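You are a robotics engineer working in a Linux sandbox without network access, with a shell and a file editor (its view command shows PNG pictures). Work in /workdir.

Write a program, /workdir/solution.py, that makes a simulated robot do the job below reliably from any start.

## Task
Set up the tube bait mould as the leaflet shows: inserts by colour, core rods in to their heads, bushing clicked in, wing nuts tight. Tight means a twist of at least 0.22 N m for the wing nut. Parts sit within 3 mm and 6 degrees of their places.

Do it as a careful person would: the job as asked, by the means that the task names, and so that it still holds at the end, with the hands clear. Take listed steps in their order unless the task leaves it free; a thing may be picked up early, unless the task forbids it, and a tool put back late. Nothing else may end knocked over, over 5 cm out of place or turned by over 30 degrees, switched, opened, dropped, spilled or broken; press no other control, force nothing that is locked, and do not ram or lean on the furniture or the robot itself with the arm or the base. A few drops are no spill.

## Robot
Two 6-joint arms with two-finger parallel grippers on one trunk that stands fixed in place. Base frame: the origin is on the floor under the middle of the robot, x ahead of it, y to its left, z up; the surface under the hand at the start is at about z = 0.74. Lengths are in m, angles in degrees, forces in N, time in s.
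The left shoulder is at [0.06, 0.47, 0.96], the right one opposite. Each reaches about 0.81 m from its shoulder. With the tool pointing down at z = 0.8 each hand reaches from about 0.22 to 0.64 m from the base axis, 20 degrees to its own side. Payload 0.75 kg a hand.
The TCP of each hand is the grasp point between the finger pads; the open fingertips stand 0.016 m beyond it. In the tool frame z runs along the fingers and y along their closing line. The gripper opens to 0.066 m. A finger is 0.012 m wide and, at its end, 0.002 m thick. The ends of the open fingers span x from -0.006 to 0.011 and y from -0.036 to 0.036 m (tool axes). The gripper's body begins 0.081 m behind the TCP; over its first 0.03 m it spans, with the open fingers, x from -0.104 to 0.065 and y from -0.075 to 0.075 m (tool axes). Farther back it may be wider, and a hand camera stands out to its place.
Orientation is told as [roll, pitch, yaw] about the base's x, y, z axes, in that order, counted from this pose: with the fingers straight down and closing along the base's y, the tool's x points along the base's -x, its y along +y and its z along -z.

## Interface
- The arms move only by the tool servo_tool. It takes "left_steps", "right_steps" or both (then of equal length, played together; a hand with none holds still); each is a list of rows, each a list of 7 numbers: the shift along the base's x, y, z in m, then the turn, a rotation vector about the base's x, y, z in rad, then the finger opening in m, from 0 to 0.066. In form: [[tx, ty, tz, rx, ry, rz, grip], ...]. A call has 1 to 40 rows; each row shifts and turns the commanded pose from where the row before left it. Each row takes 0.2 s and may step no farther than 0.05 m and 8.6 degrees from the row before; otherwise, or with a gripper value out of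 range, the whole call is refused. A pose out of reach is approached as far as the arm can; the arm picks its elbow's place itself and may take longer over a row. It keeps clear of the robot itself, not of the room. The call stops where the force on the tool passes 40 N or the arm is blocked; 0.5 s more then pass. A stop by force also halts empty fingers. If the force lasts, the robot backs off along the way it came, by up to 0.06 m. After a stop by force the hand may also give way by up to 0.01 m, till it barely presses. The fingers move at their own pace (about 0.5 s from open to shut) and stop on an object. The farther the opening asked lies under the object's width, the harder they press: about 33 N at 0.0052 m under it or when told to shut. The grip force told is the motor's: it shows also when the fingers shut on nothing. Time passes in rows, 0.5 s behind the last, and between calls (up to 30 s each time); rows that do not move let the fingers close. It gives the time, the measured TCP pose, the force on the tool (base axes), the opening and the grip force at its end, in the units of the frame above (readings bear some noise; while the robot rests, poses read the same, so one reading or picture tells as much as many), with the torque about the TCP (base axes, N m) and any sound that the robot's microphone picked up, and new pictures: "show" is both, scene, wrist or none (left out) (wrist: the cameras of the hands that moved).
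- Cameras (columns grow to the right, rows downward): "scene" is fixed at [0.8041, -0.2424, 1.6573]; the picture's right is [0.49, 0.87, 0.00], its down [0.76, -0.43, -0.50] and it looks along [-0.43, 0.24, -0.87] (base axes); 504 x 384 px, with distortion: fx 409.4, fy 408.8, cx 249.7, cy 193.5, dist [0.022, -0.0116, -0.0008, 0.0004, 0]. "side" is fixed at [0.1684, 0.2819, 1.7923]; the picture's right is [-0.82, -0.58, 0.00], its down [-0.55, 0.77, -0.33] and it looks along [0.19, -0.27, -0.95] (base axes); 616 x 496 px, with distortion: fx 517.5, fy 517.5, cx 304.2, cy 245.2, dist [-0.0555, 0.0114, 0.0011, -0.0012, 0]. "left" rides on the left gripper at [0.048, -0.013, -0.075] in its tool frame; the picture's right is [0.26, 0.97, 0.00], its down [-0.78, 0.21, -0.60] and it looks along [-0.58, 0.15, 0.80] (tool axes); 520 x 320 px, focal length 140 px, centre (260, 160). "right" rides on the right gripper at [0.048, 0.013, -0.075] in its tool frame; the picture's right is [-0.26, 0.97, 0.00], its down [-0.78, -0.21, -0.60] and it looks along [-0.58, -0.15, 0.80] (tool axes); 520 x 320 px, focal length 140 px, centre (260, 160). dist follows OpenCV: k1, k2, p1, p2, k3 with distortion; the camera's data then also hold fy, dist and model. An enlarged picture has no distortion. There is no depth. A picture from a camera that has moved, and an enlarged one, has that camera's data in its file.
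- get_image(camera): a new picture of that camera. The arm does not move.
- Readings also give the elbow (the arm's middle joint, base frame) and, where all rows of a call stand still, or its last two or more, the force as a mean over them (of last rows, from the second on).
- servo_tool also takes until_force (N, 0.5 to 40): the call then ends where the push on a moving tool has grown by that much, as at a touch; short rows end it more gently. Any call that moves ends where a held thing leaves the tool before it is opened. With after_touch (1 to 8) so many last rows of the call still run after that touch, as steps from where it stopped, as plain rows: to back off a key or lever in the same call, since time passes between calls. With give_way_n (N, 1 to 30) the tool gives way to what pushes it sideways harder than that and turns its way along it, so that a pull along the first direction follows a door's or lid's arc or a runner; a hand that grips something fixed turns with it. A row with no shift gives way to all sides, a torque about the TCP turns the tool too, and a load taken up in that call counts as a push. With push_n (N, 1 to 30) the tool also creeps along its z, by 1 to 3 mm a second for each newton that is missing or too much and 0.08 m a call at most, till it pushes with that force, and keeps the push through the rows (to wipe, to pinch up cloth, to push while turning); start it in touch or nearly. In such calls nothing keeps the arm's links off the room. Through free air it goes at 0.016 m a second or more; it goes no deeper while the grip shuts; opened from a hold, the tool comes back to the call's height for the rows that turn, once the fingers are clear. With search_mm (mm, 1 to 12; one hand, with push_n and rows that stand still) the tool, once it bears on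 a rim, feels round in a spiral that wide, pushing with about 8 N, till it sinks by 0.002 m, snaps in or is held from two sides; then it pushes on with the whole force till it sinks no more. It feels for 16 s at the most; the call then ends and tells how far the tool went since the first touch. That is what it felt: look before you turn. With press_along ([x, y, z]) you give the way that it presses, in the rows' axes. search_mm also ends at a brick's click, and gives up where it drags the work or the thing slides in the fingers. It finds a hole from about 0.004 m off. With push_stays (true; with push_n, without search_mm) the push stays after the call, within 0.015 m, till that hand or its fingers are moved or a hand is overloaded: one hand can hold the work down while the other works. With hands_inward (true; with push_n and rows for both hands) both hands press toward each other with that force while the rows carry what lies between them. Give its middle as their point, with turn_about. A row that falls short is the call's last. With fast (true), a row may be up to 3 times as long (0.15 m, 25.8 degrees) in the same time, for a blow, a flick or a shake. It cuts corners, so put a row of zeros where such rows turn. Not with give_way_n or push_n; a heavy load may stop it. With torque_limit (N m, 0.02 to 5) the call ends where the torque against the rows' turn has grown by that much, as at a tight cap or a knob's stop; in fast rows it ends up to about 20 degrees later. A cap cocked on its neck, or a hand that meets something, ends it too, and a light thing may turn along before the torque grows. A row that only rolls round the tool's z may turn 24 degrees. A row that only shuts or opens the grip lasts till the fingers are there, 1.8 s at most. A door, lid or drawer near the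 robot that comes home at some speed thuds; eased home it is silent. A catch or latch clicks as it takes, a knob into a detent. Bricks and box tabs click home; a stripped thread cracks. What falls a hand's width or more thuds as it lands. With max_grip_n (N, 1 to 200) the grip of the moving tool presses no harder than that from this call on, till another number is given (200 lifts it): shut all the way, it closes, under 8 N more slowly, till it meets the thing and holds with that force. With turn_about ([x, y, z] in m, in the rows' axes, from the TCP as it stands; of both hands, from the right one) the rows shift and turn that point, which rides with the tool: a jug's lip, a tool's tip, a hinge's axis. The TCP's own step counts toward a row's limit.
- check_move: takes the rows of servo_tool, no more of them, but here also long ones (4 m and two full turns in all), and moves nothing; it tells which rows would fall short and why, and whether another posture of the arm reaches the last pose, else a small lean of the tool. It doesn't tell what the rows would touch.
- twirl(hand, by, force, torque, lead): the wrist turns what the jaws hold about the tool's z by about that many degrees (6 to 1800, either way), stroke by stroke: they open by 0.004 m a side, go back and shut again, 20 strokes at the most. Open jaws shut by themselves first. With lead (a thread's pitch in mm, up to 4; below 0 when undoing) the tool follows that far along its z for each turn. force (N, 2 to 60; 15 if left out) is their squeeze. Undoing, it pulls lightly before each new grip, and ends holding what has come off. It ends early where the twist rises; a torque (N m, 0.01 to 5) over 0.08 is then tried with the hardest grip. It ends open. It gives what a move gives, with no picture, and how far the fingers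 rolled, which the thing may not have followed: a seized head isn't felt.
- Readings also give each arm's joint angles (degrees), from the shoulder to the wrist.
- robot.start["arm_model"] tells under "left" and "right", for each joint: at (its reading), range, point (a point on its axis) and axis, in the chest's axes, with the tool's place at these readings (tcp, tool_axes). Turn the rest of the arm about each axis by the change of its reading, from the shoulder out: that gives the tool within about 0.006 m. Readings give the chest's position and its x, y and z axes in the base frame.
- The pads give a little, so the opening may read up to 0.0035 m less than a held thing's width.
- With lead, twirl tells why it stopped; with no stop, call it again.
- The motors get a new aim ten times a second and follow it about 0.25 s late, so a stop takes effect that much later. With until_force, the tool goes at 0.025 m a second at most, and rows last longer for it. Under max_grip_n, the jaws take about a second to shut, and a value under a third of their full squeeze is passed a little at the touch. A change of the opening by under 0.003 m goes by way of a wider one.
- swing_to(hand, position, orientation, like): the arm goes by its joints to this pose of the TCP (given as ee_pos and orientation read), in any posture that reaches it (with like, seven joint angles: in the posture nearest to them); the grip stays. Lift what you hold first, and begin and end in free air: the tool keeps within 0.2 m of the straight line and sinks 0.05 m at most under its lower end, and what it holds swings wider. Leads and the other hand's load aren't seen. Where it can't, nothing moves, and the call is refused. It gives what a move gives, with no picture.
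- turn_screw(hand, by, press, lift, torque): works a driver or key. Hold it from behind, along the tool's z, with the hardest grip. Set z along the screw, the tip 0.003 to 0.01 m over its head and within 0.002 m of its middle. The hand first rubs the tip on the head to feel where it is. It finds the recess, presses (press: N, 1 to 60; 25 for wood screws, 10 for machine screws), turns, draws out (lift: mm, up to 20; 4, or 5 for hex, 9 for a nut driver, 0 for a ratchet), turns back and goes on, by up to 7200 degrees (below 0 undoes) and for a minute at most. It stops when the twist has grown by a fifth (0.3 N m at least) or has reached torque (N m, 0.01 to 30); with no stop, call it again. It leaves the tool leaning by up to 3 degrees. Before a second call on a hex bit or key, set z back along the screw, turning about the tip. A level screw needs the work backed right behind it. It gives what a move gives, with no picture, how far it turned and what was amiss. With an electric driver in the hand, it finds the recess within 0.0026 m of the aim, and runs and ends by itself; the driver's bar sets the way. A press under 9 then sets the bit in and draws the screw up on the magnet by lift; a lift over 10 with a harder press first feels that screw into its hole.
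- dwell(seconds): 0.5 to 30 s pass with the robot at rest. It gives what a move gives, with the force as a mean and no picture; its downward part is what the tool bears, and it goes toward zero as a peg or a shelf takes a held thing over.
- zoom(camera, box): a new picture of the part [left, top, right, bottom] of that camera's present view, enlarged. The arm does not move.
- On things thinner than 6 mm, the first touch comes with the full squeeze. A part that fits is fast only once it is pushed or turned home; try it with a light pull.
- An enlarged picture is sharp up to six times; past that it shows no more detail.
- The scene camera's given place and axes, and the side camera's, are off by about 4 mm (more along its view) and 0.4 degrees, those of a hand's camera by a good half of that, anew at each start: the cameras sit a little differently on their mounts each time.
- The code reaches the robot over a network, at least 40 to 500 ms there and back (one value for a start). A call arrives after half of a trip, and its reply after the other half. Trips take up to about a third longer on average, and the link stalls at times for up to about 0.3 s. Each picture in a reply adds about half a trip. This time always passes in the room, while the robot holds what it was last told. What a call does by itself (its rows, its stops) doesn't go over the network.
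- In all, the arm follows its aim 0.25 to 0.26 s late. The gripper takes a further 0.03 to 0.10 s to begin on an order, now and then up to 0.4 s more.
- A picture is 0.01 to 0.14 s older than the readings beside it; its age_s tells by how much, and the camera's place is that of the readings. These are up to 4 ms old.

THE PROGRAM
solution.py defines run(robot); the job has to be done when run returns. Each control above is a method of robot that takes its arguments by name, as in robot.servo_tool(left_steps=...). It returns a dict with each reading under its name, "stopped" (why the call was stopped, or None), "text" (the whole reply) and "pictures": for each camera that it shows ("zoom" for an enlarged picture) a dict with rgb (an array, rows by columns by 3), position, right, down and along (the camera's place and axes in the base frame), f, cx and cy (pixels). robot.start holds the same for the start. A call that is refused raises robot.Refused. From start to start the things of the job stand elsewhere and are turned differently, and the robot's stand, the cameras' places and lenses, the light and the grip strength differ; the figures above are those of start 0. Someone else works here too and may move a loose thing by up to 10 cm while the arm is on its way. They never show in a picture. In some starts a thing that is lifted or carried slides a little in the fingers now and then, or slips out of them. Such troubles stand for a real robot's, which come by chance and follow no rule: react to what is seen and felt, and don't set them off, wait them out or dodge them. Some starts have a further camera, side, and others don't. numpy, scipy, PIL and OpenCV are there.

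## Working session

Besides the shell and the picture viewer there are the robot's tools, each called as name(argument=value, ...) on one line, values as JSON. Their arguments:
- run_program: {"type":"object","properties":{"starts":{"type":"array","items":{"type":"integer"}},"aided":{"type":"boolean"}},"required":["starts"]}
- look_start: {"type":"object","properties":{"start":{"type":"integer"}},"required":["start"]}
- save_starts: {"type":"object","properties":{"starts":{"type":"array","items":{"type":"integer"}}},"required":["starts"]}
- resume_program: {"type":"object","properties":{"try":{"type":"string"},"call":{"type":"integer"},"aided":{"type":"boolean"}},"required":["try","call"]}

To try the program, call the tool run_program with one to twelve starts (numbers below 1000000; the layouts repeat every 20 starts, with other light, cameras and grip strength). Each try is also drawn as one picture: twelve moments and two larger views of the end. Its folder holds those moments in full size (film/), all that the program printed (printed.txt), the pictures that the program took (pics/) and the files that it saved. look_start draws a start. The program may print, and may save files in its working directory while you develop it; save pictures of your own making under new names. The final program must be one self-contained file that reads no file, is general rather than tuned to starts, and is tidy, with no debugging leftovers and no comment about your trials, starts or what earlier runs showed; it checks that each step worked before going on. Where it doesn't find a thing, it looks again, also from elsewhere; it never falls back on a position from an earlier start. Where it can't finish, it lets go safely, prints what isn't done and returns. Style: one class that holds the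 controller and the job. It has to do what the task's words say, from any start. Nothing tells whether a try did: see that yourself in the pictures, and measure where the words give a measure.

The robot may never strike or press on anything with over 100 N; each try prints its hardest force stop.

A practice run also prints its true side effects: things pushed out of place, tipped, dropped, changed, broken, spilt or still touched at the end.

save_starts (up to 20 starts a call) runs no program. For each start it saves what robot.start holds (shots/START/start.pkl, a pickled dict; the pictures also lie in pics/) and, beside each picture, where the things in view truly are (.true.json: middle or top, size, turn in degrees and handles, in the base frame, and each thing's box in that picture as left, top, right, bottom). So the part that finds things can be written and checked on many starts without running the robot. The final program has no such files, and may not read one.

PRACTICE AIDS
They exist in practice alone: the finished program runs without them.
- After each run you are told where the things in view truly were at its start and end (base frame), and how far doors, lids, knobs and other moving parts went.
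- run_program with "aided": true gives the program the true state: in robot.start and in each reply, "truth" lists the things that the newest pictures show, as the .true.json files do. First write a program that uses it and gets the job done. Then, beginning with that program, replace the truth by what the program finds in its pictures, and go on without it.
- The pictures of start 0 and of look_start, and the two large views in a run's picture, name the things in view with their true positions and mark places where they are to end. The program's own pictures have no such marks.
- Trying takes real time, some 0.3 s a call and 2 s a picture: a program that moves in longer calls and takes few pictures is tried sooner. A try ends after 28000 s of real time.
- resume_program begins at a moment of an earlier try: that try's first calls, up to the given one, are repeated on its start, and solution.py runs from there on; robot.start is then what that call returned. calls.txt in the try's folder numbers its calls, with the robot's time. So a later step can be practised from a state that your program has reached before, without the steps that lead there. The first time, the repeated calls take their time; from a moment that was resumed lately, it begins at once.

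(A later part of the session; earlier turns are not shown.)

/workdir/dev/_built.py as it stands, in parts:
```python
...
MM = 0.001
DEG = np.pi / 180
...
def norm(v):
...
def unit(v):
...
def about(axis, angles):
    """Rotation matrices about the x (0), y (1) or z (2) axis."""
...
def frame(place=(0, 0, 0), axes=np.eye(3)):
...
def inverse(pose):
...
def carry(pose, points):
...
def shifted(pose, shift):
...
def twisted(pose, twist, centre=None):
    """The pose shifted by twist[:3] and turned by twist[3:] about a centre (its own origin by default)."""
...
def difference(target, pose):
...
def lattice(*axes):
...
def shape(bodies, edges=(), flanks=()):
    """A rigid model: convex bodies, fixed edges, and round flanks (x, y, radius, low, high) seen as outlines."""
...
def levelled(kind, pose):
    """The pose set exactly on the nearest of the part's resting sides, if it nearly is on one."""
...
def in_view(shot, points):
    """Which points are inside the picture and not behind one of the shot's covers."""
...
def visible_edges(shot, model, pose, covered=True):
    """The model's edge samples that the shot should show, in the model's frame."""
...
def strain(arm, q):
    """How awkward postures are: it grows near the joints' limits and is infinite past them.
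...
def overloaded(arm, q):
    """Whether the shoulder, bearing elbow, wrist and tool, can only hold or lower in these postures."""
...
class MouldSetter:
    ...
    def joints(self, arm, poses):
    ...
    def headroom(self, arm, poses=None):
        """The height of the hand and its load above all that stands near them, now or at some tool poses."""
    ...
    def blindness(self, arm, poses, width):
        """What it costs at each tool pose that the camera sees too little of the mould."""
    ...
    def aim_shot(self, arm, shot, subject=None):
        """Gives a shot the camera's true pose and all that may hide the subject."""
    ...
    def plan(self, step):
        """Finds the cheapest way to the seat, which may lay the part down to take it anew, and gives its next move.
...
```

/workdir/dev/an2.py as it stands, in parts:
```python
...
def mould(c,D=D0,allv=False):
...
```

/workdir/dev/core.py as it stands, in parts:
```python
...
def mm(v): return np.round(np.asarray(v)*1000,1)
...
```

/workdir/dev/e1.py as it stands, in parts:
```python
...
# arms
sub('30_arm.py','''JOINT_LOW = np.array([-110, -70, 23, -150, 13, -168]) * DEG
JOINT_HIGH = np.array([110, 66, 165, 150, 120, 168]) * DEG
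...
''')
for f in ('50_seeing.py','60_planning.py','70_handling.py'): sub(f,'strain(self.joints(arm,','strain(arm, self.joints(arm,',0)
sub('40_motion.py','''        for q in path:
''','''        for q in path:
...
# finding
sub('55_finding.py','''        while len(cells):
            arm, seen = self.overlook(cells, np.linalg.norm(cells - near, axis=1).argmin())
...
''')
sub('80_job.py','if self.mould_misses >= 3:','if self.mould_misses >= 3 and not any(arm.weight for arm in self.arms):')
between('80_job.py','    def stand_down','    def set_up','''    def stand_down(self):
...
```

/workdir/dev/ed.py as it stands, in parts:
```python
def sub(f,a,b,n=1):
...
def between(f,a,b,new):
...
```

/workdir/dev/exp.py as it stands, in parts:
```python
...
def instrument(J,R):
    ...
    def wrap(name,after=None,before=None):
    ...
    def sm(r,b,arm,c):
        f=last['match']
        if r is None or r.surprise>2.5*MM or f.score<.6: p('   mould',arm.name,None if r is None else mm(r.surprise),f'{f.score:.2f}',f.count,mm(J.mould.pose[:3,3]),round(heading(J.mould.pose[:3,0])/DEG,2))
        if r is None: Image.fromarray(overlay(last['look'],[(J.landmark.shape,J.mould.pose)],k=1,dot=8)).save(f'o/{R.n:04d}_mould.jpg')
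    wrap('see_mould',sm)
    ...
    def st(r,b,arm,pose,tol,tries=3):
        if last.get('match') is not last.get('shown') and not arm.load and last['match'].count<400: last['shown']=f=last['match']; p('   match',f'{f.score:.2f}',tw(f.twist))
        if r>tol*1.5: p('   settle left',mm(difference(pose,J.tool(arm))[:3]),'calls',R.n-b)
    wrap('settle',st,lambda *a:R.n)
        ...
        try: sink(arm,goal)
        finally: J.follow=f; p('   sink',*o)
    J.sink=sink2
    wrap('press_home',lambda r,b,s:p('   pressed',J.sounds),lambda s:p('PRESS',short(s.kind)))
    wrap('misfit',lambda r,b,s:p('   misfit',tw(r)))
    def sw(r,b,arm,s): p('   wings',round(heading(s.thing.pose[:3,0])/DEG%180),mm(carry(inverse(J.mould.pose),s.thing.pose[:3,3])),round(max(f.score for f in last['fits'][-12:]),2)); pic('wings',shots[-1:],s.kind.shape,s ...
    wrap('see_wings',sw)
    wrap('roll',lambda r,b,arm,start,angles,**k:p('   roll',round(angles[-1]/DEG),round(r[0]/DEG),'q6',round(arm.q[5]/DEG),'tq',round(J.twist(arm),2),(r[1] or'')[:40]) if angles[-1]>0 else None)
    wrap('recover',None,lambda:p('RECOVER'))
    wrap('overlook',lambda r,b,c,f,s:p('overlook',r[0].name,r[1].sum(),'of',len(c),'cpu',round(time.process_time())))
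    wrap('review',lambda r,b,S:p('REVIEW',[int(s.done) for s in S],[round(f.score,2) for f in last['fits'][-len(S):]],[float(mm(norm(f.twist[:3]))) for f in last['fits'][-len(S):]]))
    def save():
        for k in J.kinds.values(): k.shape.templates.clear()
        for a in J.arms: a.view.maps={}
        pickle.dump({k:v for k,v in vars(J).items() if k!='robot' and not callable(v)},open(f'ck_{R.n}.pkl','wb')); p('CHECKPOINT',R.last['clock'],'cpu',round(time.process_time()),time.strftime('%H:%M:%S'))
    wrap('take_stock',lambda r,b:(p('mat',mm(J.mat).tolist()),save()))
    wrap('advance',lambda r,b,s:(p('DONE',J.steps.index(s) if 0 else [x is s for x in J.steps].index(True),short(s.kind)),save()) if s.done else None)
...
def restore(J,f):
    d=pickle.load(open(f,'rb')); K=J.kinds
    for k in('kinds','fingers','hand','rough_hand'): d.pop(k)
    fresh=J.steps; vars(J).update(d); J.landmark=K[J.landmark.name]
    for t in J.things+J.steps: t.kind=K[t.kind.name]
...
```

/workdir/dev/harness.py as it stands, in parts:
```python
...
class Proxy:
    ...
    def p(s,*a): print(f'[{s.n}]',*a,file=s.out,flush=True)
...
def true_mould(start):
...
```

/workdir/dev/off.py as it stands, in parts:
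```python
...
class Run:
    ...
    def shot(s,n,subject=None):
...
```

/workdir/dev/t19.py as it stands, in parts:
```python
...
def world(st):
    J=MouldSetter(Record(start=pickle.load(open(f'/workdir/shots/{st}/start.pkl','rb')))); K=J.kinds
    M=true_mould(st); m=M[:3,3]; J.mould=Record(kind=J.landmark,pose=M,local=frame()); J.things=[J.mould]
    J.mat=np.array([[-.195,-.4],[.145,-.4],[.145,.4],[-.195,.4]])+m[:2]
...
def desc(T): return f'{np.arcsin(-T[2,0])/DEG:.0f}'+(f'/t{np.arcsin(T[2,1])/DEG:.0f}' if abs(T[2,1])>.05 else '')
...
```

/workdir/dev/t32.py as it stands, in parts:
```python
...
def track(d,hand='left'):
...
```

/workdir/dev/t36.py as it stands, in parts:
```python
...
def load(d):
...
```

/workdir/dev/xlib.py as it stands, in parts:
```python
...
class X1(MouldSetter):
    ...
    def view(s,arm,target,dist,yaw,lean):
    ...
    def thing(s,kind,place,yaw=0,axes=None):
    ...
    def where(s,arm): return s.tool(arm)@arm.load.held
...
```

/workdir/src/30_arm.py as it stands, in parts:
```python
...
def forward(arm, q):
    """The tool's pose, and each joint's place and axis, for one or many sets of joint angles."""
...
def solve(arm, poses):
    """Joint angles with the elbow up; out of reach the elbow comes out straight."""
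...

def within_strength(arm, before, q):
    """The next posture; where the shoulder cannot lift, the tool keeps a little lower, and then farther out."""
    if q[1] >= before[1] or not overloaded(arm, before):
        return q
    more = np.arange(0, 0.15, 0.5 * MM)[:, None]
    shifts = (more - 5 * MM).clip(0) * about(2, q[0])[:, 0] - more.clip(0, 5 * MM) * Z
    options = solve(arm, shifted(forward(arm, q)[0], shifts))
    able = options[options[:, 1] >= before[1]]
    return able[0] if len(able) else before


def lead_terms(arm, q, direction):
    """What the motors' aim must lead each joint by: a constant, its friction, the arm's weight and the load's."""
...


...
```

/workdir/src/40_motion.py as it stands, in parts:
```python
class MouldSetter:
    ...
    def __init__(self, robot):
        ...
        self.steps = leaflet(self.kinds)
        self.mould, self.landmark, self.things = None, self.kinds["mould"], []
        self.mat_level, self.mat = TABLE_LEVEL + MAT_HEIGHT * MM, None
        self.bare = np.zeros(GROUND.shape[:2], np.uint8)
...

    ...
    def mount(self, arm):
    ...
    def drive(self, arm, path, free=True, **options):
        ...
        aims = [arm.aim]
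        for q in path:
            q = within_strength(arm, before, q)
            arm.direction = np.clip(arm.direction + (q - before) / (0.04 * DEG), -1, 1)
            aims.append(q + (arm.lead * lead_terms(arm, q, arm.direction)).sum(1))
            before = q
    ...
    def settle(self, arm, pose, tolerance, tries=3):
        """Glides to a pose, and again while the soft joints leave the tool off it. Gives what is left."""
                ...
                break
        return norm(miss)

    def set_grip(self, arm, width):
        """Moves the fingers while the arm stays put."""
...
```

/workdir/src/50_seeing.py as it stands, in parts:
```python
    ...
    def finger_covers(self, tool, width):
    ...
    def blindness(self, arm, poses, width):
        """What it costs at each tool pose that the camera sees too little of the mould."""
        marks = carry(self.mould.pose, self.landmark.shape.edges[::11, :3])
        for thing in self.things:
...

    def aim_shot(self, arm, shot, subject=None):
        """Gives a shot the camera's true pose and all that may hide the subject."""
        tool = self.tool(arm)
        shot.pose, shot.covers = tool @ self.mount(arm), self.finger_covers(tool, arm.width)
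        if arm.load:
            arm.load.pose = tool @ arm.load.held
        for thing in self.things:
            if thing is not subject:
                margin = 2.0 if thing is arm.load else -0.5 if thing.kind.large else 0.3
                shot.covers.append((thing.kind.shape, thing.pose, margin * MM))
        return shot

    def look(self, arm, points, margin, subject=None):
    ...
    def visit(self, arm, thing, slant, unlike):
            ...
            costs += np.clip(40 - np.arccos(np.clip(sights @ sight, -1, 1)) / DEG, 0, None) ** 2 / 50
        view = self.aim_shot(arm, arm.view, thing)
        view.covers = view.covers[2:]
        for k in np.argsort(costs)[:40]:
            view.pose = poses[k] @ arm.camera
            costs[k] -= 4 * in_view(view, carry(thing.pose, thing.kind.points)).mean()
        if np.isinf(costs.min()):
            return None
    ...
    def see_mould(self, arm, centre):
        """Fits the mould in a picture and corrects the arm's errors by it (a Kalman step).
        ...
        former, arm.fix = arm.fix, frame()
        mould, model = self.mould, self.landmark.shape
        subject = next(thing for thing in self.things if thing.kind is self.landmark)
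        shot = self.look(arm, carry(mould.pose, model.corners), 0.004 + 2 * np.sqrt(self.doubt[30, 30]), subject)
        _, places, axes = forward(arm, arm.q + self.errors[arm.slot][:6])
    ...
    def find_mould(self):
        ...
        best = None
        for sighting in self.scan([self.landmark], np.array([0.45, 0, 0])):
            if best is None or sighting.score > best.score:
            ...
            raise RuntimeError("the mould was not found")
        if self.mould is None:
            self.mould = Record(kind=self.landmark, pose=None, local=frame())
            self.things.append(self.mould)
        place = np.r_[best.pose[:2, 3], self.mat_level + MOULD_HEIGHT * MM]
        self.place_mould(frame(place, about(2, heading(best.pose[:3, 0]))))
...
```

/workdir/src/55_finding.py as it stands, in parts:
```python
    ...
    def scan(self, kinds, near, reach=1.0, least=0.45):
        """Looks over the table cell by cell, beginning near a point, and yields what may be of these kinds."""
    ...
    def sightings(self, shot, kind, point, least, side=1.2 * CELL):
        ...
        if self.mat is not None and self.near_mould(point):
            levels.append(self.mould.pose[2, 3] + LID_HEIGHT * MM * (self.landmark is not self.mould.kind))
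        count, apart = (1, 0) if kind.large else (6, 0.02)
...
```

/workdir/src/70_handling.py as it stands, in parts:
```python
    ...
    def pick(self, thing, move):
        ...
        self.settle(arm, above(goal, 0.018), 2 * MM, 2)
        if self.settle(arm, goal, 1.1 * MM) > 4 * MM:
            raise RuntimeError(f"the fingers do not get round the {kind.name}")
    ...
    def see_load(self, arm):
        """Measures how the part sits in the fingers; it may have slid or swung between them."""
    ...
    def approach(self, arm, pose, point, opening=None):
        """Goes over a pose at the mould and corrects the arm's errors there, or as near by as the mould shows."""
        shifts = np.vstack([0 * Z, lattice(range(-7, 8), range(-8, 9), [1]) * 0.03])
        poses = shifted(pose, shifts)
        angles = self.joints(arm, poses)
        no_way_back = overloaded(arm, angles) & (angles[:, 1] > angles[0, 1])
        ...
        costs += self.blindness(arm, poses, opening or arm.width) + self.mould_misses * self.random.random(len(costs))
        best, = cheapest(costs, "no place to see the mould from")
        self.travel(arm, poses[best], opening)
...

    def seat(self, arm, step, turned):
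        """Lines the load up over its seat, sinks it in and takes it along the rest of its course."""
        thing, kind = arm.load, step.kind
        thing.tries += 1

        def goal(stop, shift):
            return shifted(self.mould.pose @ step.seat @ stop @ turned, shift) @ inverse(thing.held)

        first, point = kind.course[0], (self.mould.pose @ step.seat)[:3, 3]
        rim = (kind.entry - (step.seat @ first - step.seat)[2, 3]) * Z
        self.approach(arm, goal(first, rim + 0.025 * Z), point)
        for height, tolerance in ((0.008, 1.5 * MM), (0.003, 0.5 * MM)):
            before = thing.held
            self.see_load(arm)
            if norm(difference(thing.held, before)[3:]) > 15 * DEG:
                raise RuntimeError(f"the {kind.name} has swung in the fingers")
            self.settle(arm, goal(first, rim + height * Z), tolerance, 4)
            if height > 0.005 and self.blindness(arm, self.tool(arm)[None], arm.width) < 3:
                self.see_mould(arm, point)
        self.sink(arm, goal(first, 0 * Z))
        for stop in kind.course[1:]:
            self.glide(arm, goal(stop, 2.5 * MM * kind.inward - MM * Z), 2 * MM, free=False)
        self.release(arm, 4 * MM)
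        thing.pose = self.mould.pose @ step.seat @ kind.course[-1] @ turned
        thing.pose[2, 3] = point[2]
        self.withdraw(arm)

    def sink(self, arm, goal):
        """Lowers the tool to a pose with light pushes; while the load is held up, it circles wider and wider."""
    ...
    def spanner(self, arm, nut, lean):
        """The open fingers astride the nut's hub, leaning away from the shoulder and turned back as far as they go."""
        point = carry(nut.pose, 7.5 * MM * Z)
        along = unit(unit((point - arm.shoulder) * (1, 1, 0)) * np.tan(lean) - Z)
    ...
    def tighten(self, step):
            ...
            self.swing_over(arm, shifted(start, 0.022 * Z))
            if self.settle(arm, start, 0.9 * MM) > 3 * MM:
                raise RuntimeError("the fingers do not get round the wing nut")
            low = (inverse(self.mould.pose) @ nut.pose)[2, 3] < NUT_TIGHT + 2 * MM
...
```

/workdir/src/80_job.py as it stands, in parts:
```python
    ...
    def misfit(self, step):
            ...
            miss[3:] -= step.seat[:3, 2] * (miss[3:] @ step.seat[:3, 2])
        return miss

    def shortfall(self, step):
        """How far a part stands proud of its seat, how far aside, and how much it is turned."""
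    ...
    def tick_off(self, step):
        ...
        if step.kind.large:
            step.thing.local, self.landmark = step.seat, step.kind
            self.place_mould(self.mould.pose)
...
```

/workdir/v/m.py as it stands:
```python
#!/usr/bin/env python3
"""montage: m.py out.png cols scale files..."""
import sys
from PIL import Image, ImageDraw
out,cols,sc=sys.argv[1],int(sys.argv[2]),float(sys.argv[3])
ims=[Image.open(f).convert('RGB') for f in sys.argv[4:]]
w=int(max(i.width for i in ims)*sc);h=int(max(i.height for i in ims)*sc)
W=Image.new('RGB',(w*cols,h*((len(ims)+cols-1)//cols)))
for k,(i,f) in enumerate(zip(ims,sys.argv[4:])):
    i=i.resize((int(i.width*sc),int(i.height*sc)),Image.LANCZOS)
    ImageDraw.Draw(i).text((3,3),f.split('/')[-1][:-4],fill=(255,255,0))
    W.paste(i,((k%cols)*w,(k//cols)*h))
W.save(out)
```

```bash
cd /workdir; f(){ grep -v "stopped: None | stops so far" runs/033_start$1/log.txt | sed -n '/DONE 15/,$p' | cut -c1-150; }; f 129 | sed -n '119,140p'; echo; for s in 124 121 126 136 129 131 135; do echo == $s; f $s | grep -B7 "DONE 1[67]" | grep -v "match\|settle\|servo" | tr '\n' ';' | sed 's/  */ /g'; echo; done; ls runs/033_start129/o | grep wings | head -30 | tr '\n' ' '
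```

```text
[1202]    misfit [-0.7  0.4 -7.9]mm [-0.21 -0.17  0.  ]deg
[1205]    wings 36 [ -0.7 -84.5  17.6] 0.77
[1209]    match 0.82 [ 0.1 -0.  -0.5]mm [-0.04 -0.02  0.09]deg
[1210]    roll 151 151 q6 159 tq -0.05 
[1214]    wings 35 [ -0.7 -84.5  17.2] 0.79
[1217]    match 0.83 [0.5 0.1 0.1]mm [-0.03  0.    0.04]deg
[1218]    roll 150 150 q6 160 tq 0.06 
[1222]    wings 35 [ -0.7 -84.6  17. ] 0.78
[1226]    match 0.83 [ 0.4 -0.   0.2]mm [-0.04  0.01  0.05]deg
[1227]     servo_tool stopped: stopped in row 15 (right hand): the torque grew by the amount asked; the commanded pose is now the measured one | stopp
[1227]    roll 150 55 q6 65 tq -0.03 stopped in row 15 (right hand): the torq
[1228]    roll 56 56 q6 65 tq 0.08 
[1229]    roll 58 57 q6 66 tq 0.15 
[1230]    roll 59 57 q6 67 tq 0.23 
[1231]    roll 61 59 q6 69 tq 0.22 
[1232]    roll 62 61 q6 70 tq 0.29 
[1233]    roll 64 61 q6 71 tq 0.46 
[1236] DONE 16 nut
[1236] CHECKPOINT 2123.5 cpu 240 04:24:15
[1236]    misfit [-75.7 253.2 -43.8]mm [-0.09 -0.17  0.  ]deg
[1236] PICK nut left [462.9 384.9 769.2] cam 10 yaw -0 tilt -0
[1240]    match 0.76 [ 1.4 -1.2  0.9]mm [0.58 0.26 0.52]deg

== 124
[1188] roll 68 67 q6 67 tq 0.16 ;[1189] roll 70 68 q6 68 tq 0.23 ;[1190] roll 71 69 q6 69 tq 0.33 ;[1191] roll 73 70 q6 70 tq 0.36 ;[1192] roll 74 72 q6 72 tq 0.36 ;[1193] roll 76 73 q6 73 tq 0.42 ;[1196] DONE 16 nut;--;[1327] roll 225 208 q6 142 tq 0.31 stopped in row 5 (left hand): the torque;[1328] roll 209 211 q6 145 tq -0.0 ;[1329] roll 211 210 q6 144 tq 0.35 ;[1330] roll 212 211 q6 145 tq 0.47 ;[1333] DONE 17 nut;
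== 121
[897] roll 227 134 q6 66 tq 0.11 stopped in row 29 (right hand): the torq;[898] roll 135 134 q6 66 tq 0.2 ;[899] roll 137 135 q6 67 tq 0.27 ;[900] roll 138 136 q6 68 tq 0.36 ;[901] roll 140 136 q6 69 tq 0.51 ;[904] DONE 16 nut;--;[1026] roll 226 215 q6 149 tq 0.06 stopped in row 6 (left hand): the torque;[1027] roll 217 216 q6 149 tq 0.1 ;[1028] roll 218 217 q6 150 tq 0.2 ;[1029] roll 220 217 q6 151 tq 0.38 ;[1030] roll 221 219 q6 152 tq 0.52 ;[1033] DONE 17 nut;
== 126
[1105] roll 224 128 q6 64 tq 0.1 stopped in row 28 (right hand): the torq;[1106] roll 129 128 q6 64 tq -0.05 stopped in row 2 (right hand): the held ;[1107] roll 131 129 q6 65 tq 0.2 ;[1108] roll 132 130 q6 66 tq 0.31 ;[1109] roll 134 131 q6 67 tq 0.46 ;[1112] DONE 16 nut;--;[1255] roll 236 59 q6 -17 tq 0.18 stopped in row 15 (left hand): the torqu;[1256] roll 61 60 q6 -16 tq 0.35 ;[1257] roll 62 60 q6 -16 tq 0.42 ;[1260] DONE 17 nut;
== 136
[885] roll 228 135 q6 68 tq 0.02 stopped in row 29 (right hand): the torq;[886] roll 137 136 q6 68 tq 0.09 ;[887] roll 138 136 q6 69 tq 0.2 ;[888] roll 140 137 q6 70 tq 0.26 ;[889] roll 141 139 q6 71 tq 0.41 ;[892] DONE 16 nut;--;[1015] roll 226 191 q6 125 tq 0.01 stopped in row 40 (left hand): the torqu;[1016] roll 192 191 q6 125 tq 0.19 ;[1017] roll 194 192 q6 126 tq 0.32 ;[1018] roll 195 193 q6 127 tq 0.41 ;[1021] DONE 17 nut;
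== 129
[1227] roll 150 55 q6 65 tq -0.03 stopped in row 15 (right hand): the torq;[1228] roll 56 56 q6 65 tq 0.08 ;[1229] roll 58 57 q6 66 tq 0.15 ;[1230] roll 59 57 q6 67 tq 0.23 ;[1231] roll 61 59 q6 69 tq 0.22 ;[1232] roll 62 61 q6 70 tq 0.29 ;[1233] roll 64 61 q6 71 tq 0.46 ;[1236] DONE 16 nut;--;[1346] wings 31 [-0.2 85.6 18.8] 0.78;[1350] roll 227 214 q6 147 tq 0.19 stopped in row 6 (left hand): the torque;[1351] roll 216 214 q6 147 tq 0.31 ;[1352] roll 217 215 q6 148 tq 0.47 ;[1355] DONE 17 nut;
== 131
[1053] roll 225 120 q6 55 tq 0.03 stopped in row 26 (right hand): the torq;[1054] roll 121 120 q6 55 tq 0.02 ;[1055] roll 123 121 q6 56 tq 0.21 ;[1056] roll 124 122 q6 57 tq 0.31 ;[1057] roll 126 122 q6 58 tq 0.43 ;[1060] DONE 16 nut;--;[1196] roll 245 49 q6 -36 tq 0.17 stopped in row 14 (left hand): the torqu;[1197] roll 51 50 q6 -36 tq 0.35 ;[1198] roll 52 50 q6 -35 tq 0.43 ;[1201] DONE 17 nut;
== 135
[945] roll 223 119 q6 55 tq 0.06 stopped in row 26 (right hand): the torq;[946] roll 120 120 q6 56 tq 0.22 ;[947] roll 122 120 q6 57 tq 0.31 ;[948] roll 123 121 q6 57 tq 0.39 ;[949] roll 125 122 q6 59 tq 0.51 ;[952] DONE 16 nut;--;[1080] roll 227 194 q6 126 tq 0.09 stopped in row 40 (left hand): the torqu;[1081] roll 195 194 q6 127 tq 0.19 ;[1082] roll 197 195 q6 127 tq 0.31 ;[1083] roll 198 196 q6 129 tq 0.36 ;[1084] roll 200 198 q6 130 tq 0.31 ;[1085] roll 201 199 q6 131 tq 0.42 ;[1088] DONE 17 nut;
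0986_wings.jpg 0993_wings.jpg 1000_wings.jpg 1010_wings.jpg 1019_wings.jpg 1026_wings.jpg 1035_wings.jpg 1042_wings.jpg 1049_wings.jpg 1058_wings.jpg 1072_wings.jpg 1081_wings.jpg 1089_wings.jpg 1096_wings.jpg 1105_wings.jpg 1127_wings.jpg 1134_wings.jpg 1143_wings.jpg 1152_wings.jpg 1161_wings.jpg 1169_wings.jpg 1178_wings.jpg 1187_wings.jpg 1196_wings.jpg 1205_wings.jpg 1214_wings.jpg 1222_wings.jpg 1269_wings.jpg 1278_wings.jpg 1286_wings.jpg 
```

```bash
cd /workdir; python v/m.py v/a.png 6 1 $(ls runs/033_start129/o/*wings.jpg | sed -n '10,15p;23,28p')
```

```text
(no output)
```

View /workdir/v/a.png

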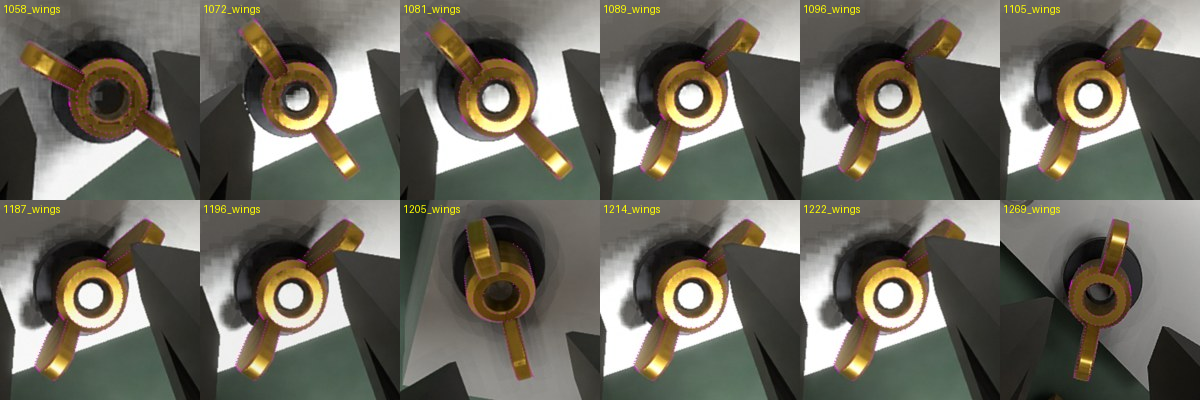

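```bash
cd /workdir/dev; cat > t42.py <<'E'
from t32 import *
def show(d,hand,a,b):
    o=track(d,hand); print(d); T0=None
    for n in range(a,b):
        if n in o:
            m=o[n]; T=m.T; P=carry(T,SPANNER_POINT)
            if T0 is None: T0=P
            print(n,len(m.aims),'q6 %.1f'%(m.q[5]/DEG),'lag6 %.1f'%((m.aims[-1,5]-m.q[5])/DEG),'lean %.1f'%(np.arccos(-T[2,2])/DEG),'tilt %.1f'%(np.arcsin(T[2,1])/DEG),'pos',mm(P-T0),'w',mm(m.r[hand+'_width']),'gf',m.r[hand+'_grasp_force'],'tq %.2f'%(-np.array(m.r[hand+'_ft_torque'])@T[:3,2]),'F',m.r[hand+'_force'])
show('033_start129','right',1109,1125); show('033_start129','right',1226,1235); show('033_start131','right',1052,1059)
E
python t42.py; python - <<'E'
from harness import *
for s in range(20): print(s,true_mould(s)[:2,3].round(3),end='; ')
E
```

```text
033_start129
1109 1 q6 7.1 lag6 -0.3 lean 19.2 tilt 4.2 pos [0. 0. 0.] w 22.2 gf 0.0 tq -0.01 F [-6.8, -6.7, -0.5]
1110 31 q6 60.1 lag6 99.9 lean 19.3 tilt 17.6 pos [ 1.3 -0.8  1. ] w 22.9 gf 1.0 tq -0.02 F [-8.6, -8.0, -1.2]
1111 2 q6 60.9 lag6 0.5 lean 19.6 tilt 18.0 pos [ 1.6 -0.5  0.1] w 22.9 gf 0.7 tq 0.05 F [11.4, 10.7, -1.6]
1112 2 q6 62.2 lag6 0.7 lean 19.5 tilt 18.1 pos [ 1.3 -0.5  0.1] w 23.0 gf 2.2 tq 0.06 F [1.0, 2.7, -4.1]
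1113 2 q6 63.5 lag6 0.8 lean 19.5 tilt 18.3 pos [ 1.1 -0.4 -0.2] w 23.1 gf 2.1 tq 0.07 F [10.6, 10.3, -1.5]
1114 2 q6 65.4 lag6 0.4 lean 19.5 tilt 18.5 pos [ 0.5 -0.5 -0.5] w 23.7 gf 3.6 tq 0.04 F [-0.3, -0.7, -2.2]
1115 2 q6 67.0 lag6 0.2 lean 19.1 tilt 18.3 pos [-0.6 -0.9  0.3] w 23.7 gf 3.0 tq 0.07 F [-3.3, -2.1, 0.7]
1116 2 q6 68.3 lag6 0.3 lean 19.1 tilt 18.4 pos [-0.6 -0.9  0.4] w 23.6 gf 3.5 tq 0.06 F [3.3, 4.6, -0.3]
1117 2 q6 69.6 lag6 0.5 lean 19.1 tilt 18.5 pos [-0.7 -0.8  0.4] w 23.8 gf 3.9 tq 0.12 F [2.7, 3.2, 0.6]
1118 2 q6 71.0 lag6 0.5 lean 19.1 tilt 18.7 pos [-1.1 -0.7  0.4] w 23.9 gf 4.4 tq 0.10 F [2.2, 4.0, -0.2]
1119 2 q6 72.5 lag6 0.4 lean 19.0 tilt 18.7 pos [-1.5 -0.4  0.5] w 24.0 gf 4.6 tq 0.12 F [-0.6, -0.6, -4.1]
1120 2 q6 73.9 lag6 0.5 lean 19.1 tilt 18.9 pos [-1.8 -0.2  0.2] w 23.9 gf 4.6 tq 0.15 F [7.1, 6.9, -0.1]
1121 2 q6 75.0 lag6 0.8 lean 19.1 tilt 18.9 pos [-2.  -0.1  0.2] w 24.3 gf 5.1 tq 0.13 F [1.2, 2.7, -3.2]
1122 2 q6 76.8 lag6 0.5 lean 19.1 tilt 19.0 pos [-1.9  0.3 -0. ] w 24.2 gf 5.6 tq 0.15 F [1.1, 3.2, -2.1]
1123 4 q6 54.3 lag6 -1.4 lean 19.0 tilt 16.6 pos [-1.3  0.5 -1.2] w 22.5 gf 0.1 tq 0.05 F [-1.8, -1.6, -0.8]
1124 5 q6 55.1 lag6 -0.6 lean 18.6 tilt 16.3 pos [-1.8 -1.2 29.6] w 22.5 gf 0.0 tq 0.02 F [0.7, 1.0, -5.2]
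033_start129
1226 1 q6 9.8 lag6 -0.5 lean 19.7 tilt 5.3 pos [0. 0. 0.] w 22.5 gf 0.0 tq -0.01 F [13.3, 12.7, -3.0]
1227 31 q6 64.6 lag6 95.3 lean 19.2 tilt 18.0 pos [-0.1 -1.9  1. ] w 22.5 gf 0.0 tq -0.03 F [1.9, 1.0, 0.4]
1228 2 q6 65.2 lag6 0.6 lean 19.4 tilt 18.4 pos [ 0.3 -1.7  0.1] w 23.0 gf 2.0 tq 0.08 F [13.4, 11.9, -2.0]
1229 2 q6 66.0 lag6 1.4 lean 19.6 tilt 18.7 pos [ 0.1 -1.8  0. ] w 23.2 gf 1.5 tq 0.14 F [13.4, 12.5, -0.9]
1230 2 q6 66.8 lag6 2.0 lean 19.6 tilt 18.7 pos [ 0.  -1.9  0. ] w 23.5 gf 1.8 tq 0.23 F [10.3, 9.5, -2.7]
1231 2 q6 68.9 lag6 1.3 lean 19.4 tilt 18.7 pos [-0.7 -2.1  0.1] w 24.1 gf 5.8 tq 0.23 F [6.2, 6.5, -5.5]
1232 2 q6 70.1 lag6 1.6 lean 19.3 tilt 18.6 pos [-1.  -2.2  0.1] w 24.3 gf 6.1 tq 0.30 F [7.8, 6.5, -4.9]
1233 2 q6 70.6 lag6 2.5 lean 19.5 tilt 18.9 pos [-0.9 -2.2  0. ] w 24.4 gf 6.7 tq 0.47 F [5.5, 4.6, -3.0]
1234 5 q6 46.4 lag6 0.6 lean 19.3 tilt 15.3 pos [-1.2 -2.4 -2.1] w 22.9 gf 0.4 tq 0.02 F [-10.7, -8.6, 1.6]
033_start131
1052 5 q6 -64.3 lag6 0.1 lean 13.3 tilt -12.3 pos [0. 0. 0.] w 22.8 gf 0.0 tq -0.03 F [-0.8, -0.7, 2.3]
1053 40 q6 54.9 lag6 80.2 lean 13.5 tilt 11.2 pos [-0.2 -1.3 -0.5] w 22.9 gf 1.8 tq 0.03 F [-2.9, -1.7, -0.6]
1054 2 q6 55.1 lag6 1.0 lean 13.5 tilt 10.9 pos [-0.1 -1.4 -0.5] w 22.9 gf 1.4 tq 0.02 F [6.4, 6.0, 1.5]
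1055 2 q6 56.0 lag6 1.5 lean 13.8 tilt 11.2 pos [-0.2 -1.3 -0.5] w 22.9 gf 1.9 tq 0.21 F [5.6, 5.1, 0.3]
1056 2 q6 57.2 lag6 1.8 lean 13.6 tilt 11.2 pos [-0.4 -1.5 -0.7] w 23.6 gf 3.0 tq 0.30 F [-9.7, -7.1, 4.5]
1057 2 q6 57.6 lag6 2.8 lean 13.5 tilt 11.2 pos [-0.5 -1.5 -0.7] w 23.7 gf 3.1 tq 0.43 F [-7.9, -6.2, 4.1]
1058 5 q6 33.4 lag6 0.8 lean 13.8 tilt 7.1 pos [ 1.4 -1.1 -1.2] w 22.6 gf 0.1 tq -0.00 F [-1.8, -2.6, 1.3]
0 [0.485 0.05 ]; 1 [0.435 0.   ]; 2 [0.535 0.   ]; 3 [0.485 0.1  ]; 4 [0.485 0.05 ]; 5 [0.485 0.05 ]; 6 [0.535 0.   ]; 7 [0.435 0.05 ]; 8 [0.435 0.   ]; 9 [0.535 0.05 ]; 10 [0.435 0.   ]; 11 [0.535 0.   ]; 12 [0.485 0.05 ]; 13 [0.435 0.   ]; 14 [0.535 0.   ]; 15 [0.435 0.   ]; 16 [0.435 0.   ]; 17 [0.435 0.   ]; 18 [0.435 0.05 ]; 19 [0.435 0.   ]; 
```

```bash
cd /workdir/dev; cat > t43.py <<'E'
from t19 import *
for st in (1,3,4,9,2):
    J=world(st)
    for s in J.steps[:12]:
        s.thing.pose=J.mould.pose@s.seat; s.thing.local=s.seat
    s=J.steps[12]; t=s.thing
    m=J.plan(s); arm=m.arm; t.held=inverse(m.hold); t.width=m.width; t.tries=0; arm.load=t; arm.weight=6.5; arm.width=.027; arm.grip=0
    pose=shifted(J.mould.pose@s.seat,.05*Z)@m.hold
    print(st,desc(pose),'q',(J.joints(arm,pose)/DEG).round(1))
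    shifts=np.vstack([0*Z,lattice(range(-7,8),range(-8,9),[1])*.03]); poses=shifted(pose,shifts); angles=J.joints(arm,poses)
    nwb=overloaded(arm,angles)&(angles[:,1]>angles[0,1]); hr=J.headroom(arm,poses)<0; bl=J.blindness(arm,poses,.027); stn=strain(arm,angles)
    costs=np.where(hr|nwb,np.inf,0); costs[0]=0; costs+=15*np.linalg.norm(shifts,axis=1)+stn+bl
    def count(P):
        arm.q=J.joints(arm,P); sh=J.aim_shot(arm,arm.view,J.mould); return len(visible_edges(sh,J.mould.kind.shape,J.mould.pose))
    for k in np.argsort(costs)[:4]: print('  ',shifts[k],'cost %.1f blind %.1f strain %.1f'%(costs[k],bl[k],stn[k]),'count',count(poses[k]),'q1 %.1f'%(angles[k,1]/DEG))
    for w in (-25,-20,-15,-10,10,15,20,25):
        P=twisted(shifted(pose,.02*Z),np.r_[0,0,0,0,0,w*DEG],arm.shoulder)
        print('   waist',w,'blind %.1f'%J.blindness(arm,P[None],.027)[0],'head',mm(J.headroom(arm,P[None])),'count',count(P))
E
python t43.py
```

```text
1 15 q [-50.8  45.4  58.   -2.7  61.8  10.1]
   [0.03 0.06 0.03] cost 1.1 blind 0.0 strain 0.0 count 55 q1 38.0
   [0.03 0.03 0.03] cost 1.4 blind 0.6 strain 0.0 count 54 q1 43.2
   [0.03 0.09 0.03] cost 1.5 blind 0.0 strain 0.0 count 62 q1 33.7
   [0.06 0.09 0.03] cost 1.7 blind 0.0 strain 0.0 count 146 q1 38.6
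   waist -25 blind 0.0 head [12.] count 146
   waist -20 blind 0.0 head [12.] count 145
   waist -15 blind 0.6 head [62.9] count 87
   waist -10 blind 9.1 head [54.] count 7
   waist 10 blind 0.6 head [45.] count 117
   waist 15 blind 0.0 head [16.] count 229
   waist 20 blind 0.0 head [-104.] count 164
   waist 25 blind 0.1 head [-184.] count 74
3 5 q [-40.7  44.4  58.6  -1.7  72.3  19.8]
   [0.03 0.03 0.03] cost 1.0 blind 0.1 strain 0.1 count 42 q1 44.3
   [0.03 0.06 0.03] cost 1.1 blind 0.0 strain 0.0 count 48 q1 39.9
   [0.03 0.09 0.03] cost 1.5 blind 0.0 strain 0.0 count 45 q1 36.2
   [0.06 0.09 0.03] cost 1.7 blind 0.0 strain 0.0 count 115 q1 42.3
   waist -25 blind 0.1 head [12.] count 138
   waist -20 blind 0.1 head [62.9] count 140
   waist -15 blind 1.5 head [54.] count 61
   waist -10 blind 6.6 head [54.] count 12
   waist 10 blind 0.0 head [45.] count 103
   waist 15 blind 0.0 head [54.] count 191
   waist 20 blind 0.0 head [16.] count 258
   waist 25 blind 0.0 head [-24.] count 191
4 10 q [-44.9  48.7  51.   -0.   70.3   0.2]
   [0.   0.03 0.03] cost 0.6 blind 0.0 strain 0.0 count 34 q1 41.7
   [0.   0.   0.03] cost 0.7 blind 0.0 strain 0.2 count 27 q1 47.5
   [0.   0.06 0.03] cost 1.0 blind 0.0 strain 0.0 count 35 q1 37.0
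   [0.03 0.06 0.03] cost 1.1 blind 0.0 strain 0.0 count 69 q1 42.6
   waist -25 blind 0.0 head [12.] count 195
   waist -20 blind 0.0 head [66.] count 176
   waist -15 blind 0.6 head [62.9] count 85
   waist -10 blind 1.5 head [54.] count 68
   waist 10 blind 0.6 head [45.] count 229
   waist 15 blind 0.0 head [54.] count 220
   waist 20 blind 0.0 head [-24.] count 111
   waist 25 blind 6.6 head [-104.] count 18
9 20 q [-41.2  49.6  51.1  -1.5  59.4   4.3]
   [0.   0.03 0.03] cost 0.8 blind 0.1 strain 0.0 count 29 q1 42.9
   [0.   0.06 0.03] cost 1.0 blind 0.0 strain 0.0 count 34 q1 38.6
   [0.   0.09 0.03] cost 1.4 blind 0.0 strain 0.0 count 36 q1 34.9
   [0.03 0.09 0.03] cost 1.5 blind 0.0 strain 0.0 count 81 q1 40.4
   waist -25 blind 0.6 head [66.] count 126
   waist -20 blind 0.6 head [66.] count 80
   waist -15 blind 9.1 head [62.9] count 38
   waist -10 blind 6.6 head [54.] count 35
   waist 10 blind 0.6 head [45.] count 156
   waist 15 blind 0.0 head [54.] count 193
   waist 20 blind 0.0 head [-24.] count 93
   waist 25 blind 12.0 head [-104.] count 0
2 30 q [-42.2  52.1  49.2 -11.4  50.4  22.9]
   [0.   0.06 0.03] cost 1.1 blind 0.1 strain 0.0 count 24 q1 40.5
   [0.   0.09 0.03] cost 1.4 blind 0.0 strain 0.0 count 31 q1 36.8
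   [0.03 0.09 0.03] cost 1.6 blind 0.1 strain 0.0 count 76 q1 42.2
   [0.   0.12 0.03] cost 1.9 blind 0.0 strain 0.0 count 34 q1 33.5
   waist -25 blind 12.0 head [12.] count 4
   waist -20 blind 4.5 head [66.] count 30
   waist -15 blind 12.0 head [62.9] count 0
   waist -10 blind 12.0 head [54.] count 0
   waist 10 blind 0.0 head [45.] count 174
   waist 15 blind 0.0 head [16.] count 206
   waist 20 blind 0.0 head [-64.] count 129
   waist 25 blind 1.5 head [-144.] count 55
```

```bash
cd /workdir; cp -r src src_v3; cat dev/ed.py; cat > dev/e2.py <<'E'
from ed import *
between('30_arm.py','def within_strength','def lead_terms','''def within_strength(arm, before, q):
    """The next posture; where the shoulder cannot lift, the tool keeps farther out instead."""
    if q[1] >= before[1] or not overloaded(arm, before):
        return q
    options = solve(arm, shifted(forward(arm, q)[0], np.outer(np.arange(0, 0.15, 2 * MM), about(2, q[0])[:, 0])))
    return np.array([np.interp(before[1], options[:, 1], angles) for angles in options.T])


''')
sub('40_motion.py','''        for q in path:
            q = within_strength(arm, before, q)
            arm.direction = np.clip(arm.direction + (q - before) / (0.04 * DEG), -1, 1)
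''','''        for wish in path:
            q = within_strength(arm, before, wish) if free else wish
            urge = np.r_[q[0], wish[1], q[2:]] - before
            arm.direction = np.clip(arm.direction + urge / (0.04 * DEG), -1, 1)
''')
sub('40_motion.py','''                break
        return norm(miss)
''','''                break
        return miss
''')
sub('50_seeing.py','''    def aim_shot(self, arm, shot, subject=None):
        """Gives a shot the camera's true pose and all that may hide the subject."""
        tool = self.tool(arm)
        shot.pose, shot.covers = tool @ self.mount(arm), self.finger_covers(tool, arm.width)
        if arm.load:
            arm.load.pose = tool @ arm.load.held
        for thing in self.things:
            if thing is not subject:
                margin = 2.0 if thing is arm.load else -0.5 if thing.kind.large else 0.3
                shot.covers.append((thing.kind.shape, thing.pose, margin * MM))
        return shot
''','''    def covers(self, arm, tool, width, subject):
        """All that may hide the subject from the camera at a tool pose."""
        covers = self.finger_covers(tool, width)
        for thing in self.things:
            if thing is not subject and thing is arm.load:
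                covers.append((thing.kind.shape, tool @ thing.held, 2 * MM))
            elif thing is not subject:
                covers.append((thing.kind.shape, thing.pose, (-0.5 if thing.kind.large else 0.3) * MM))
        return covers

    def landmark_in_sight(self, arm, tool, width):
        """How much of the mould would show from a tool pose; 1 is plenty."""
        arm.view.pose, arm.view.covers = tool @ arm.camera, self.covers(arm, tool, width, self.landmark)
        return min(1.0, len(visible_edges(arm.view, self.landmark.kind.shape, self.mould.pose)) / 120)

    def aim_shot(self, arm, shot, subject=None):
        """Gives a shot the camera's true pose and its covers."""
        tool = self.tool(arm)
        shot.pose, shot.covers = tool @ self.mount(arm), self.covers(arm, tool, arm.width, subject)
        if arm.load:
            arm.load.pose = tool @ arm.load.held
        return shot
''')
sub('50_seeing.py','marks = carry(self.mould.pose, self.landmark.shape.edges[::11, :3])','marks = carry(self.mould.pose, self.landmark.kind.shape.edges[::11, :3])')
sub('50_seeing.py','''        view = self.aim_shot(arm, arm.view, thing)
        view.covers = view.covers[2:]
        for k in np.argsort(costs)[:40]:
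            view.pose = poses[k] @ arm.camera
            costs[k] -= 4 * in_view(view, carry(thing.pose, thing.kind.points)).mean()
''','''        for k in np.argsort(costs)[:40]:
            arm.view.pose, arm.view.covers = poses[k] @ arm.camera, self.covers(arm, poses[k], arm.width, thing)[2:]
            costs[k] -= 4 * in_view(arm.view, carry(thing.pose, thing.kind.points)).mean()
''')
sub('50_seeing.py','''        mould, model = self.mould, self.landmark.shape
        subject = next(thing for thing in self.things if thing.kind is self.landmark)
''','''        mould, subject, model = self.mould, self.landmark, self.landmark.kind.shape
''')
sub('50_seeing.py','self.scan([self.landmark], np','self.scan([self.landmark.kind], np')
sub('50_seeing.py','''        if self.mould is None:
            self.mould = Record(kind=self.landmark, pose=None, local=frame())
            self.things.append(self.mould)
''','''        self.things = self.things or [self.mould]
''')
sub('40_motion.py','''        self.mould, self.landmark, self.things = None, self.kinds["mould"], []
''','''        self.mould = self.landmark = Record(kind=self.kinds["mould"], pose=None, local=frame())
        self.things = []
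''')
sub('55_finding.py','self.landmark is not self.mould.kind','self.landmark is not self.mould')
sub('80_job.py','step.thing.local, self.landmark = step.seat, step.kind','step.thing.local, self.landmark = step.seat, step.thing')
sub('70_handling.py','if self.settle(arm, goal, 1.1 * MM) > 4 * MM:','if norm(self.settle(arm, goal, 1.1 * MM)) > 4 * MM:')
between('70_handling.py','        poses = shifted(pose, shifts)\n','        best, = cheapest','''        poses, width = shifted(pose, shifts), opening or arm.width
        angles = self.joints(arm, poses)
        no_way_there = overloaded(arm, arm.q) & (angles[:, 1] < arm.q[1] - 5 * DEG)
        no_way_back = overloaded(arm, angles) & (angles[:, 1] > max(angles[0, 1], arm.q[1]))
        costs = np.where((self.headroom(arm, poses) < 0) | no_way_there | no_way_back, np.inf, 0)
        costs[0] = 0
        costs += 15 * np.linalg.norm(shifts, axis=1) + strain(arm, angles)
        costs += self.blindness(arm, poses, width) + self.mould_misses * self.random.random(len(costs))
        for k in np.argsort(costs)[:40]:
            costs[k] -= 8 * (1 - (1 - self.landmark_in_sight(arm, poses[k], width)) ** 2)
''')
between('70_handling.py','    def seat(self','        self.sink(arm','''    def seat(self, arm, step, turned):
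        """Lines the load up over its seat, sinks it in and takes it along the rest of its course.

        A heavy load comes down from the shoulder's side, since the arm could not draw it back.
        """
        thing, kind = arm.load, step.kind
        thing.tries += 1

        def goal(stop, shift):
            return shifted(self.mould.pose @ step.seat @ stop @ turned, shift) @ inverse(thing.held)

        first, point = kind.course[0], (self.mould.pose @ step.seat)[:3, 3]
        rim = (kind.entry - (step.seat @ first - step.seat)[2, 3]) * Z
        way = Z + 0.4 * bool(kind.weight) * unit((arm.shoulder - point) * (1, 1, 0))
        self.approach(arm, goal(first, rim + 0.025 * way), point)
        for height, tolerance in ((0.008, 1.5 * MM), (0.003, 0.5 * MM)):
            before = thing.held
            self.see_load(arm)
            if norm(difference(thing.held, before)[3:]) > 15 * DEG:
                raise RuntimeError(f"the {kind.name} has swung in the fingers")
            miss = self.settle(arm, goal(first, rim + height * way), tolerance, 2 if kind.weight else 4)
            if norm(miss[:2]) > max(5 * MM, 0.2 * kind.shape.radius):
                raise RuntimeError(f"the {kind.name} does not get over its seat")
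            if height > 0.005 and self.landmark_in_sight(arm, self.tool(arm), arm.width) > 0.5:
                self.see_mould(arm, point)
''')
sub('70_handling.py','point = carry(nut.pose, 7.5 * MM * Z)','point = carry(nut.pose, 5 * MM * Z)')
sub('70_handling.py','''            if self.settle(arm, start, 0.9 * MM) > 3 * MM:
''','''            miss = self.settle(arm, start, 0.9 * MM)
            if norm(miss[:2]) > 3 * MM or miss[2] < -4 * MM:
''')
E
cd dev; python e2.py; python - <<'E'
s=open('/workdir/dev/exp.py').read()
s=s.replace("[(J.landmark.shape,J.mould.pose)]","[(J.landmark.kind.shape,J.mould.pose)]")
s=s.replace("if r>tol*1.5: p(","if norm(r)>tol*1.5: p(")
s=s.replace("; J.landmark=K[J.landmark.name]","")
s=s.replace("    wrap('recover',","    wrap('approach',lambda r,b,arm,pose,*a,**k:p('   approach count',last['match'].count,'calls',R.n-b) if R.n-b>2 or last['match'].count<80 else None,lambda *a,**k:R.n)\n    wrap('recover',")
open('/workdir/dev/exp.py','w').write(s)
s=open('/workdir/dev/t19.py').read()
s=s.replace("J.mould=Record(kind=J.landmark,pose=M,local=frame()); J.things","J.mould.pose=M; J.things")
open('/workdir/dev/t19.py','w').write(s)
E
python -c "import core"; python lint.py | grep -v "unused local"; grep -n "landmark" ../src/*.py
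```

```text
def sub(f,a,b,n=1):
    f='/workdir/src/'+f; s=open(f).read(); assert s.count(a)>=1,(f,a); open(f,'w').write(s.replace(a,b) if n==0 else s.replace(a,b,n))
def between(f,a,b,new):
    f='/workdir/src/'+f; s=open(f).read(); i=s.index(a); j=s.index(b,i) if b else len(s); open(f,'w').write(s[:i]+new+s[j:])
unused globals {'run'}
missing attrs set() unused {'run', '__init__'}
long lines [399, 425, 467, 617, 757, 1387, 1395, 1412, 1454, 1645, 1679, 1763, 1767, 1821, 1831] 1849
../src/40_motion.py:13:        self.mould = self.landmark = Record(kind=self.kinds["mould"], pose=None, local=frame())
../src/50_seeing.py:15:        marks = carry(self.mould.pose, self.landmark.kind.shape.edges[::11, :3])
../src/50_seeing.py:31:    def landmark_in_sight(self, arm, tool, width):
../src/50_seeing.py:33:        arm.view.pose, arm.view.covers = tool @ arm.camera, self.covers(arm, tool, width, self.landmark)
../src/50_seeing.py:34:        return min(1.0, len(visible_edges(arm.view, self.landmark.kind.shape, self.mould.pose)) / 120)
../src/50_seeing.py:100:        mould, subject, model = self.mould, self.landmark, self.landmark.kind.shape
../src/50_seeing.py:137:        for sighting in self.scan([self.landmark.kind], np.array([0.45, 0, 0])):
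../src/55_finding.py:47:            levels.append(self.mould.pose[2, 3] + LID_HEIGHT * MM * (self.landmark is not self.mould))
../src/70_handling.py:83:            costs[k] -= 8 * (1 - (1 - self.landmark_in_sight(arm, poses[k], width)) ** 2)
../src/70_handling.py:117:            if height > 0.005 and self.landmark_in_sight(arm, self.tool(arm), arm.width) > 0.5:
../src/80_job.py:46:        """From now on the part counts as a piece of the mould, and the lid as its landmark."""
../src/80_job.py:49:            step.thing.local, self.landmark = step.seat, step.thing
```

```bash
cd /workdir/dev; cat > t44.py <<'E'
from t19 import *
class Stop(Exception): pass
for st in (1,3,9,2):
    J=world(st); out=[]
    def travel(arm,pose,opening=None): J.went=pose; raise Stop
    J.travel=travel; ap=J.approach
    def approach(arm,pose,point,opening=None): J.wish=pose; ap(arm,pose,point,opening)
    J.approach=approach
    for i,s in enumerate(J.steps):
        t=s.thing
        if i in (0,2,6,7,11,12,13,14,16):
          for _ in range(3):
            m=J.plan(s); arm=m.arm; t.pose=levelled(t.kind,t.pose); t.held=inverse(m.hold); t.width=m.width; t.tries=0; arm.load=t; arm.weight=t.kind.weight; arm.width=m.width; arm.grip=0
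            arm.q=J.joints(arm,shifted(t.pose@m.hold,.04*Z))
            m=J.plan(s)
            if m.place is None: break
            t.pose=m.place; arm.load=None; arm.weight=0
          t0=time.time()
          try: J.seat(arm,s,m.turned)
          except Stop: pass
          out.append(f'{s.kind.name.split()[-1]} {desc(J.wish)} {mm((J.went-J.wish)[:3,3])} {J.landmark_in_sight(arm,J.wish,arm.width):.2f}>{J.landmark_in_sight(arm,J.went,arm.width):.2f} {time.time()-t0:.1f}s')
          arm.load=None; arm.weight=0
        t.pose=J.mould.pose@s.seat; t.local=s.seat
        if t.kind.large: J.landmark=t
    print(st,*out,sep='\n   ',flush=True)
E
python t44.py
```

```text
1
   pin 30 [0. 0. 0.] 1.00>1.00 0.3s
   insert -30 [0. 0. 0.] 1.00>1.00 0.4s
   insert -0 [0. 0. 0.] 1.00>1.00 0.5s
   rod 20 [0. 0. 0.] 1.00>1.00 0.4s
   rod 10 [0. 0. 0.] 0.95>0.95 0.4s
   lid 15 [60. 60. 30.] 0.00>0.96 0.5s
   bushing -30 [0. 0. 0.] 1.00>1.00 0.3s
   washer 30 [0. 0. 0.] 1.00>1.00 0.3s
   nut 30 [0. 0. 0.] 1.00>1.00 0.4s
3
   pin 10 [0. 0. 0.] 1.00>1.00 0.3s
   insert -0 [0. 0. 0.] 1.00>1.00 0.5s
   insert 30 [0. 0. 0.] 1.00>1.00 0.4s
   rod 10 [0. 0. 0.] 1.00>1.00 0.4s
   rod -30 [0. 0. 0.] 1.00>1.00 0.5s
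   lid 5 [-90. -90.  30.] 0.00>1.00 0.4s
   bushing 10 [0. 0. 0.] 1.00>1.00 0.3s
   washer 20 [0. 0. 0.] 1.00>1.00 0.3s
   nut 20 [0. 0. 0.] 1.00>1.00 0.3s
9
   pin 30 [0. 0. 0.] 1.00>1.00 0.3s
   insert -10 [0. 0. 0.] 1.00>1.00 0.4s
   insert -30 [0. 0. 0.] 1.00>1.00 0.4s
   rod 20 [0. 0. 0.] 1.00>1.00 0.4s
   rod 20 [0. 0. 0.] 1.00>1.00 0.4s
   lid 20 [ 60. 120.  30.] 0.00>1.00 0.4s
   bushing -30 [0. 0. 0.] 1.00>1.00 0.4s
   washer -40 [0. 0. 0.] 0.89>0.89 0.3s
   nut -40 [-30.  30.  30.] 0.83>1.00 0.4s
2
   pin 25 [0. 0. 0.] 1.00>1.00 0.4s
   insert -20 [0. 0. 0.] 1.00>1.00 0.4s
   insert -20 [0. 0. 0.] 1.00>1.00 0.4s
   rod 20 [0. 0. 0.] 1.00>1.00 0.3s
   rod 20 [0. 0. 0.] 1.00>1.00 0.4s
   lid 30 [60. 90. 30.] 0.00>1.00 0.5s
   bushing -50 [-30.   0.  30.] 0.78>1.00 0.3s
   washer -10 [0. 0. 0.] 1.00>1.00 0.4s
   nut 10 [0. 0. 0.] 0.90>0.90 0.3s
```

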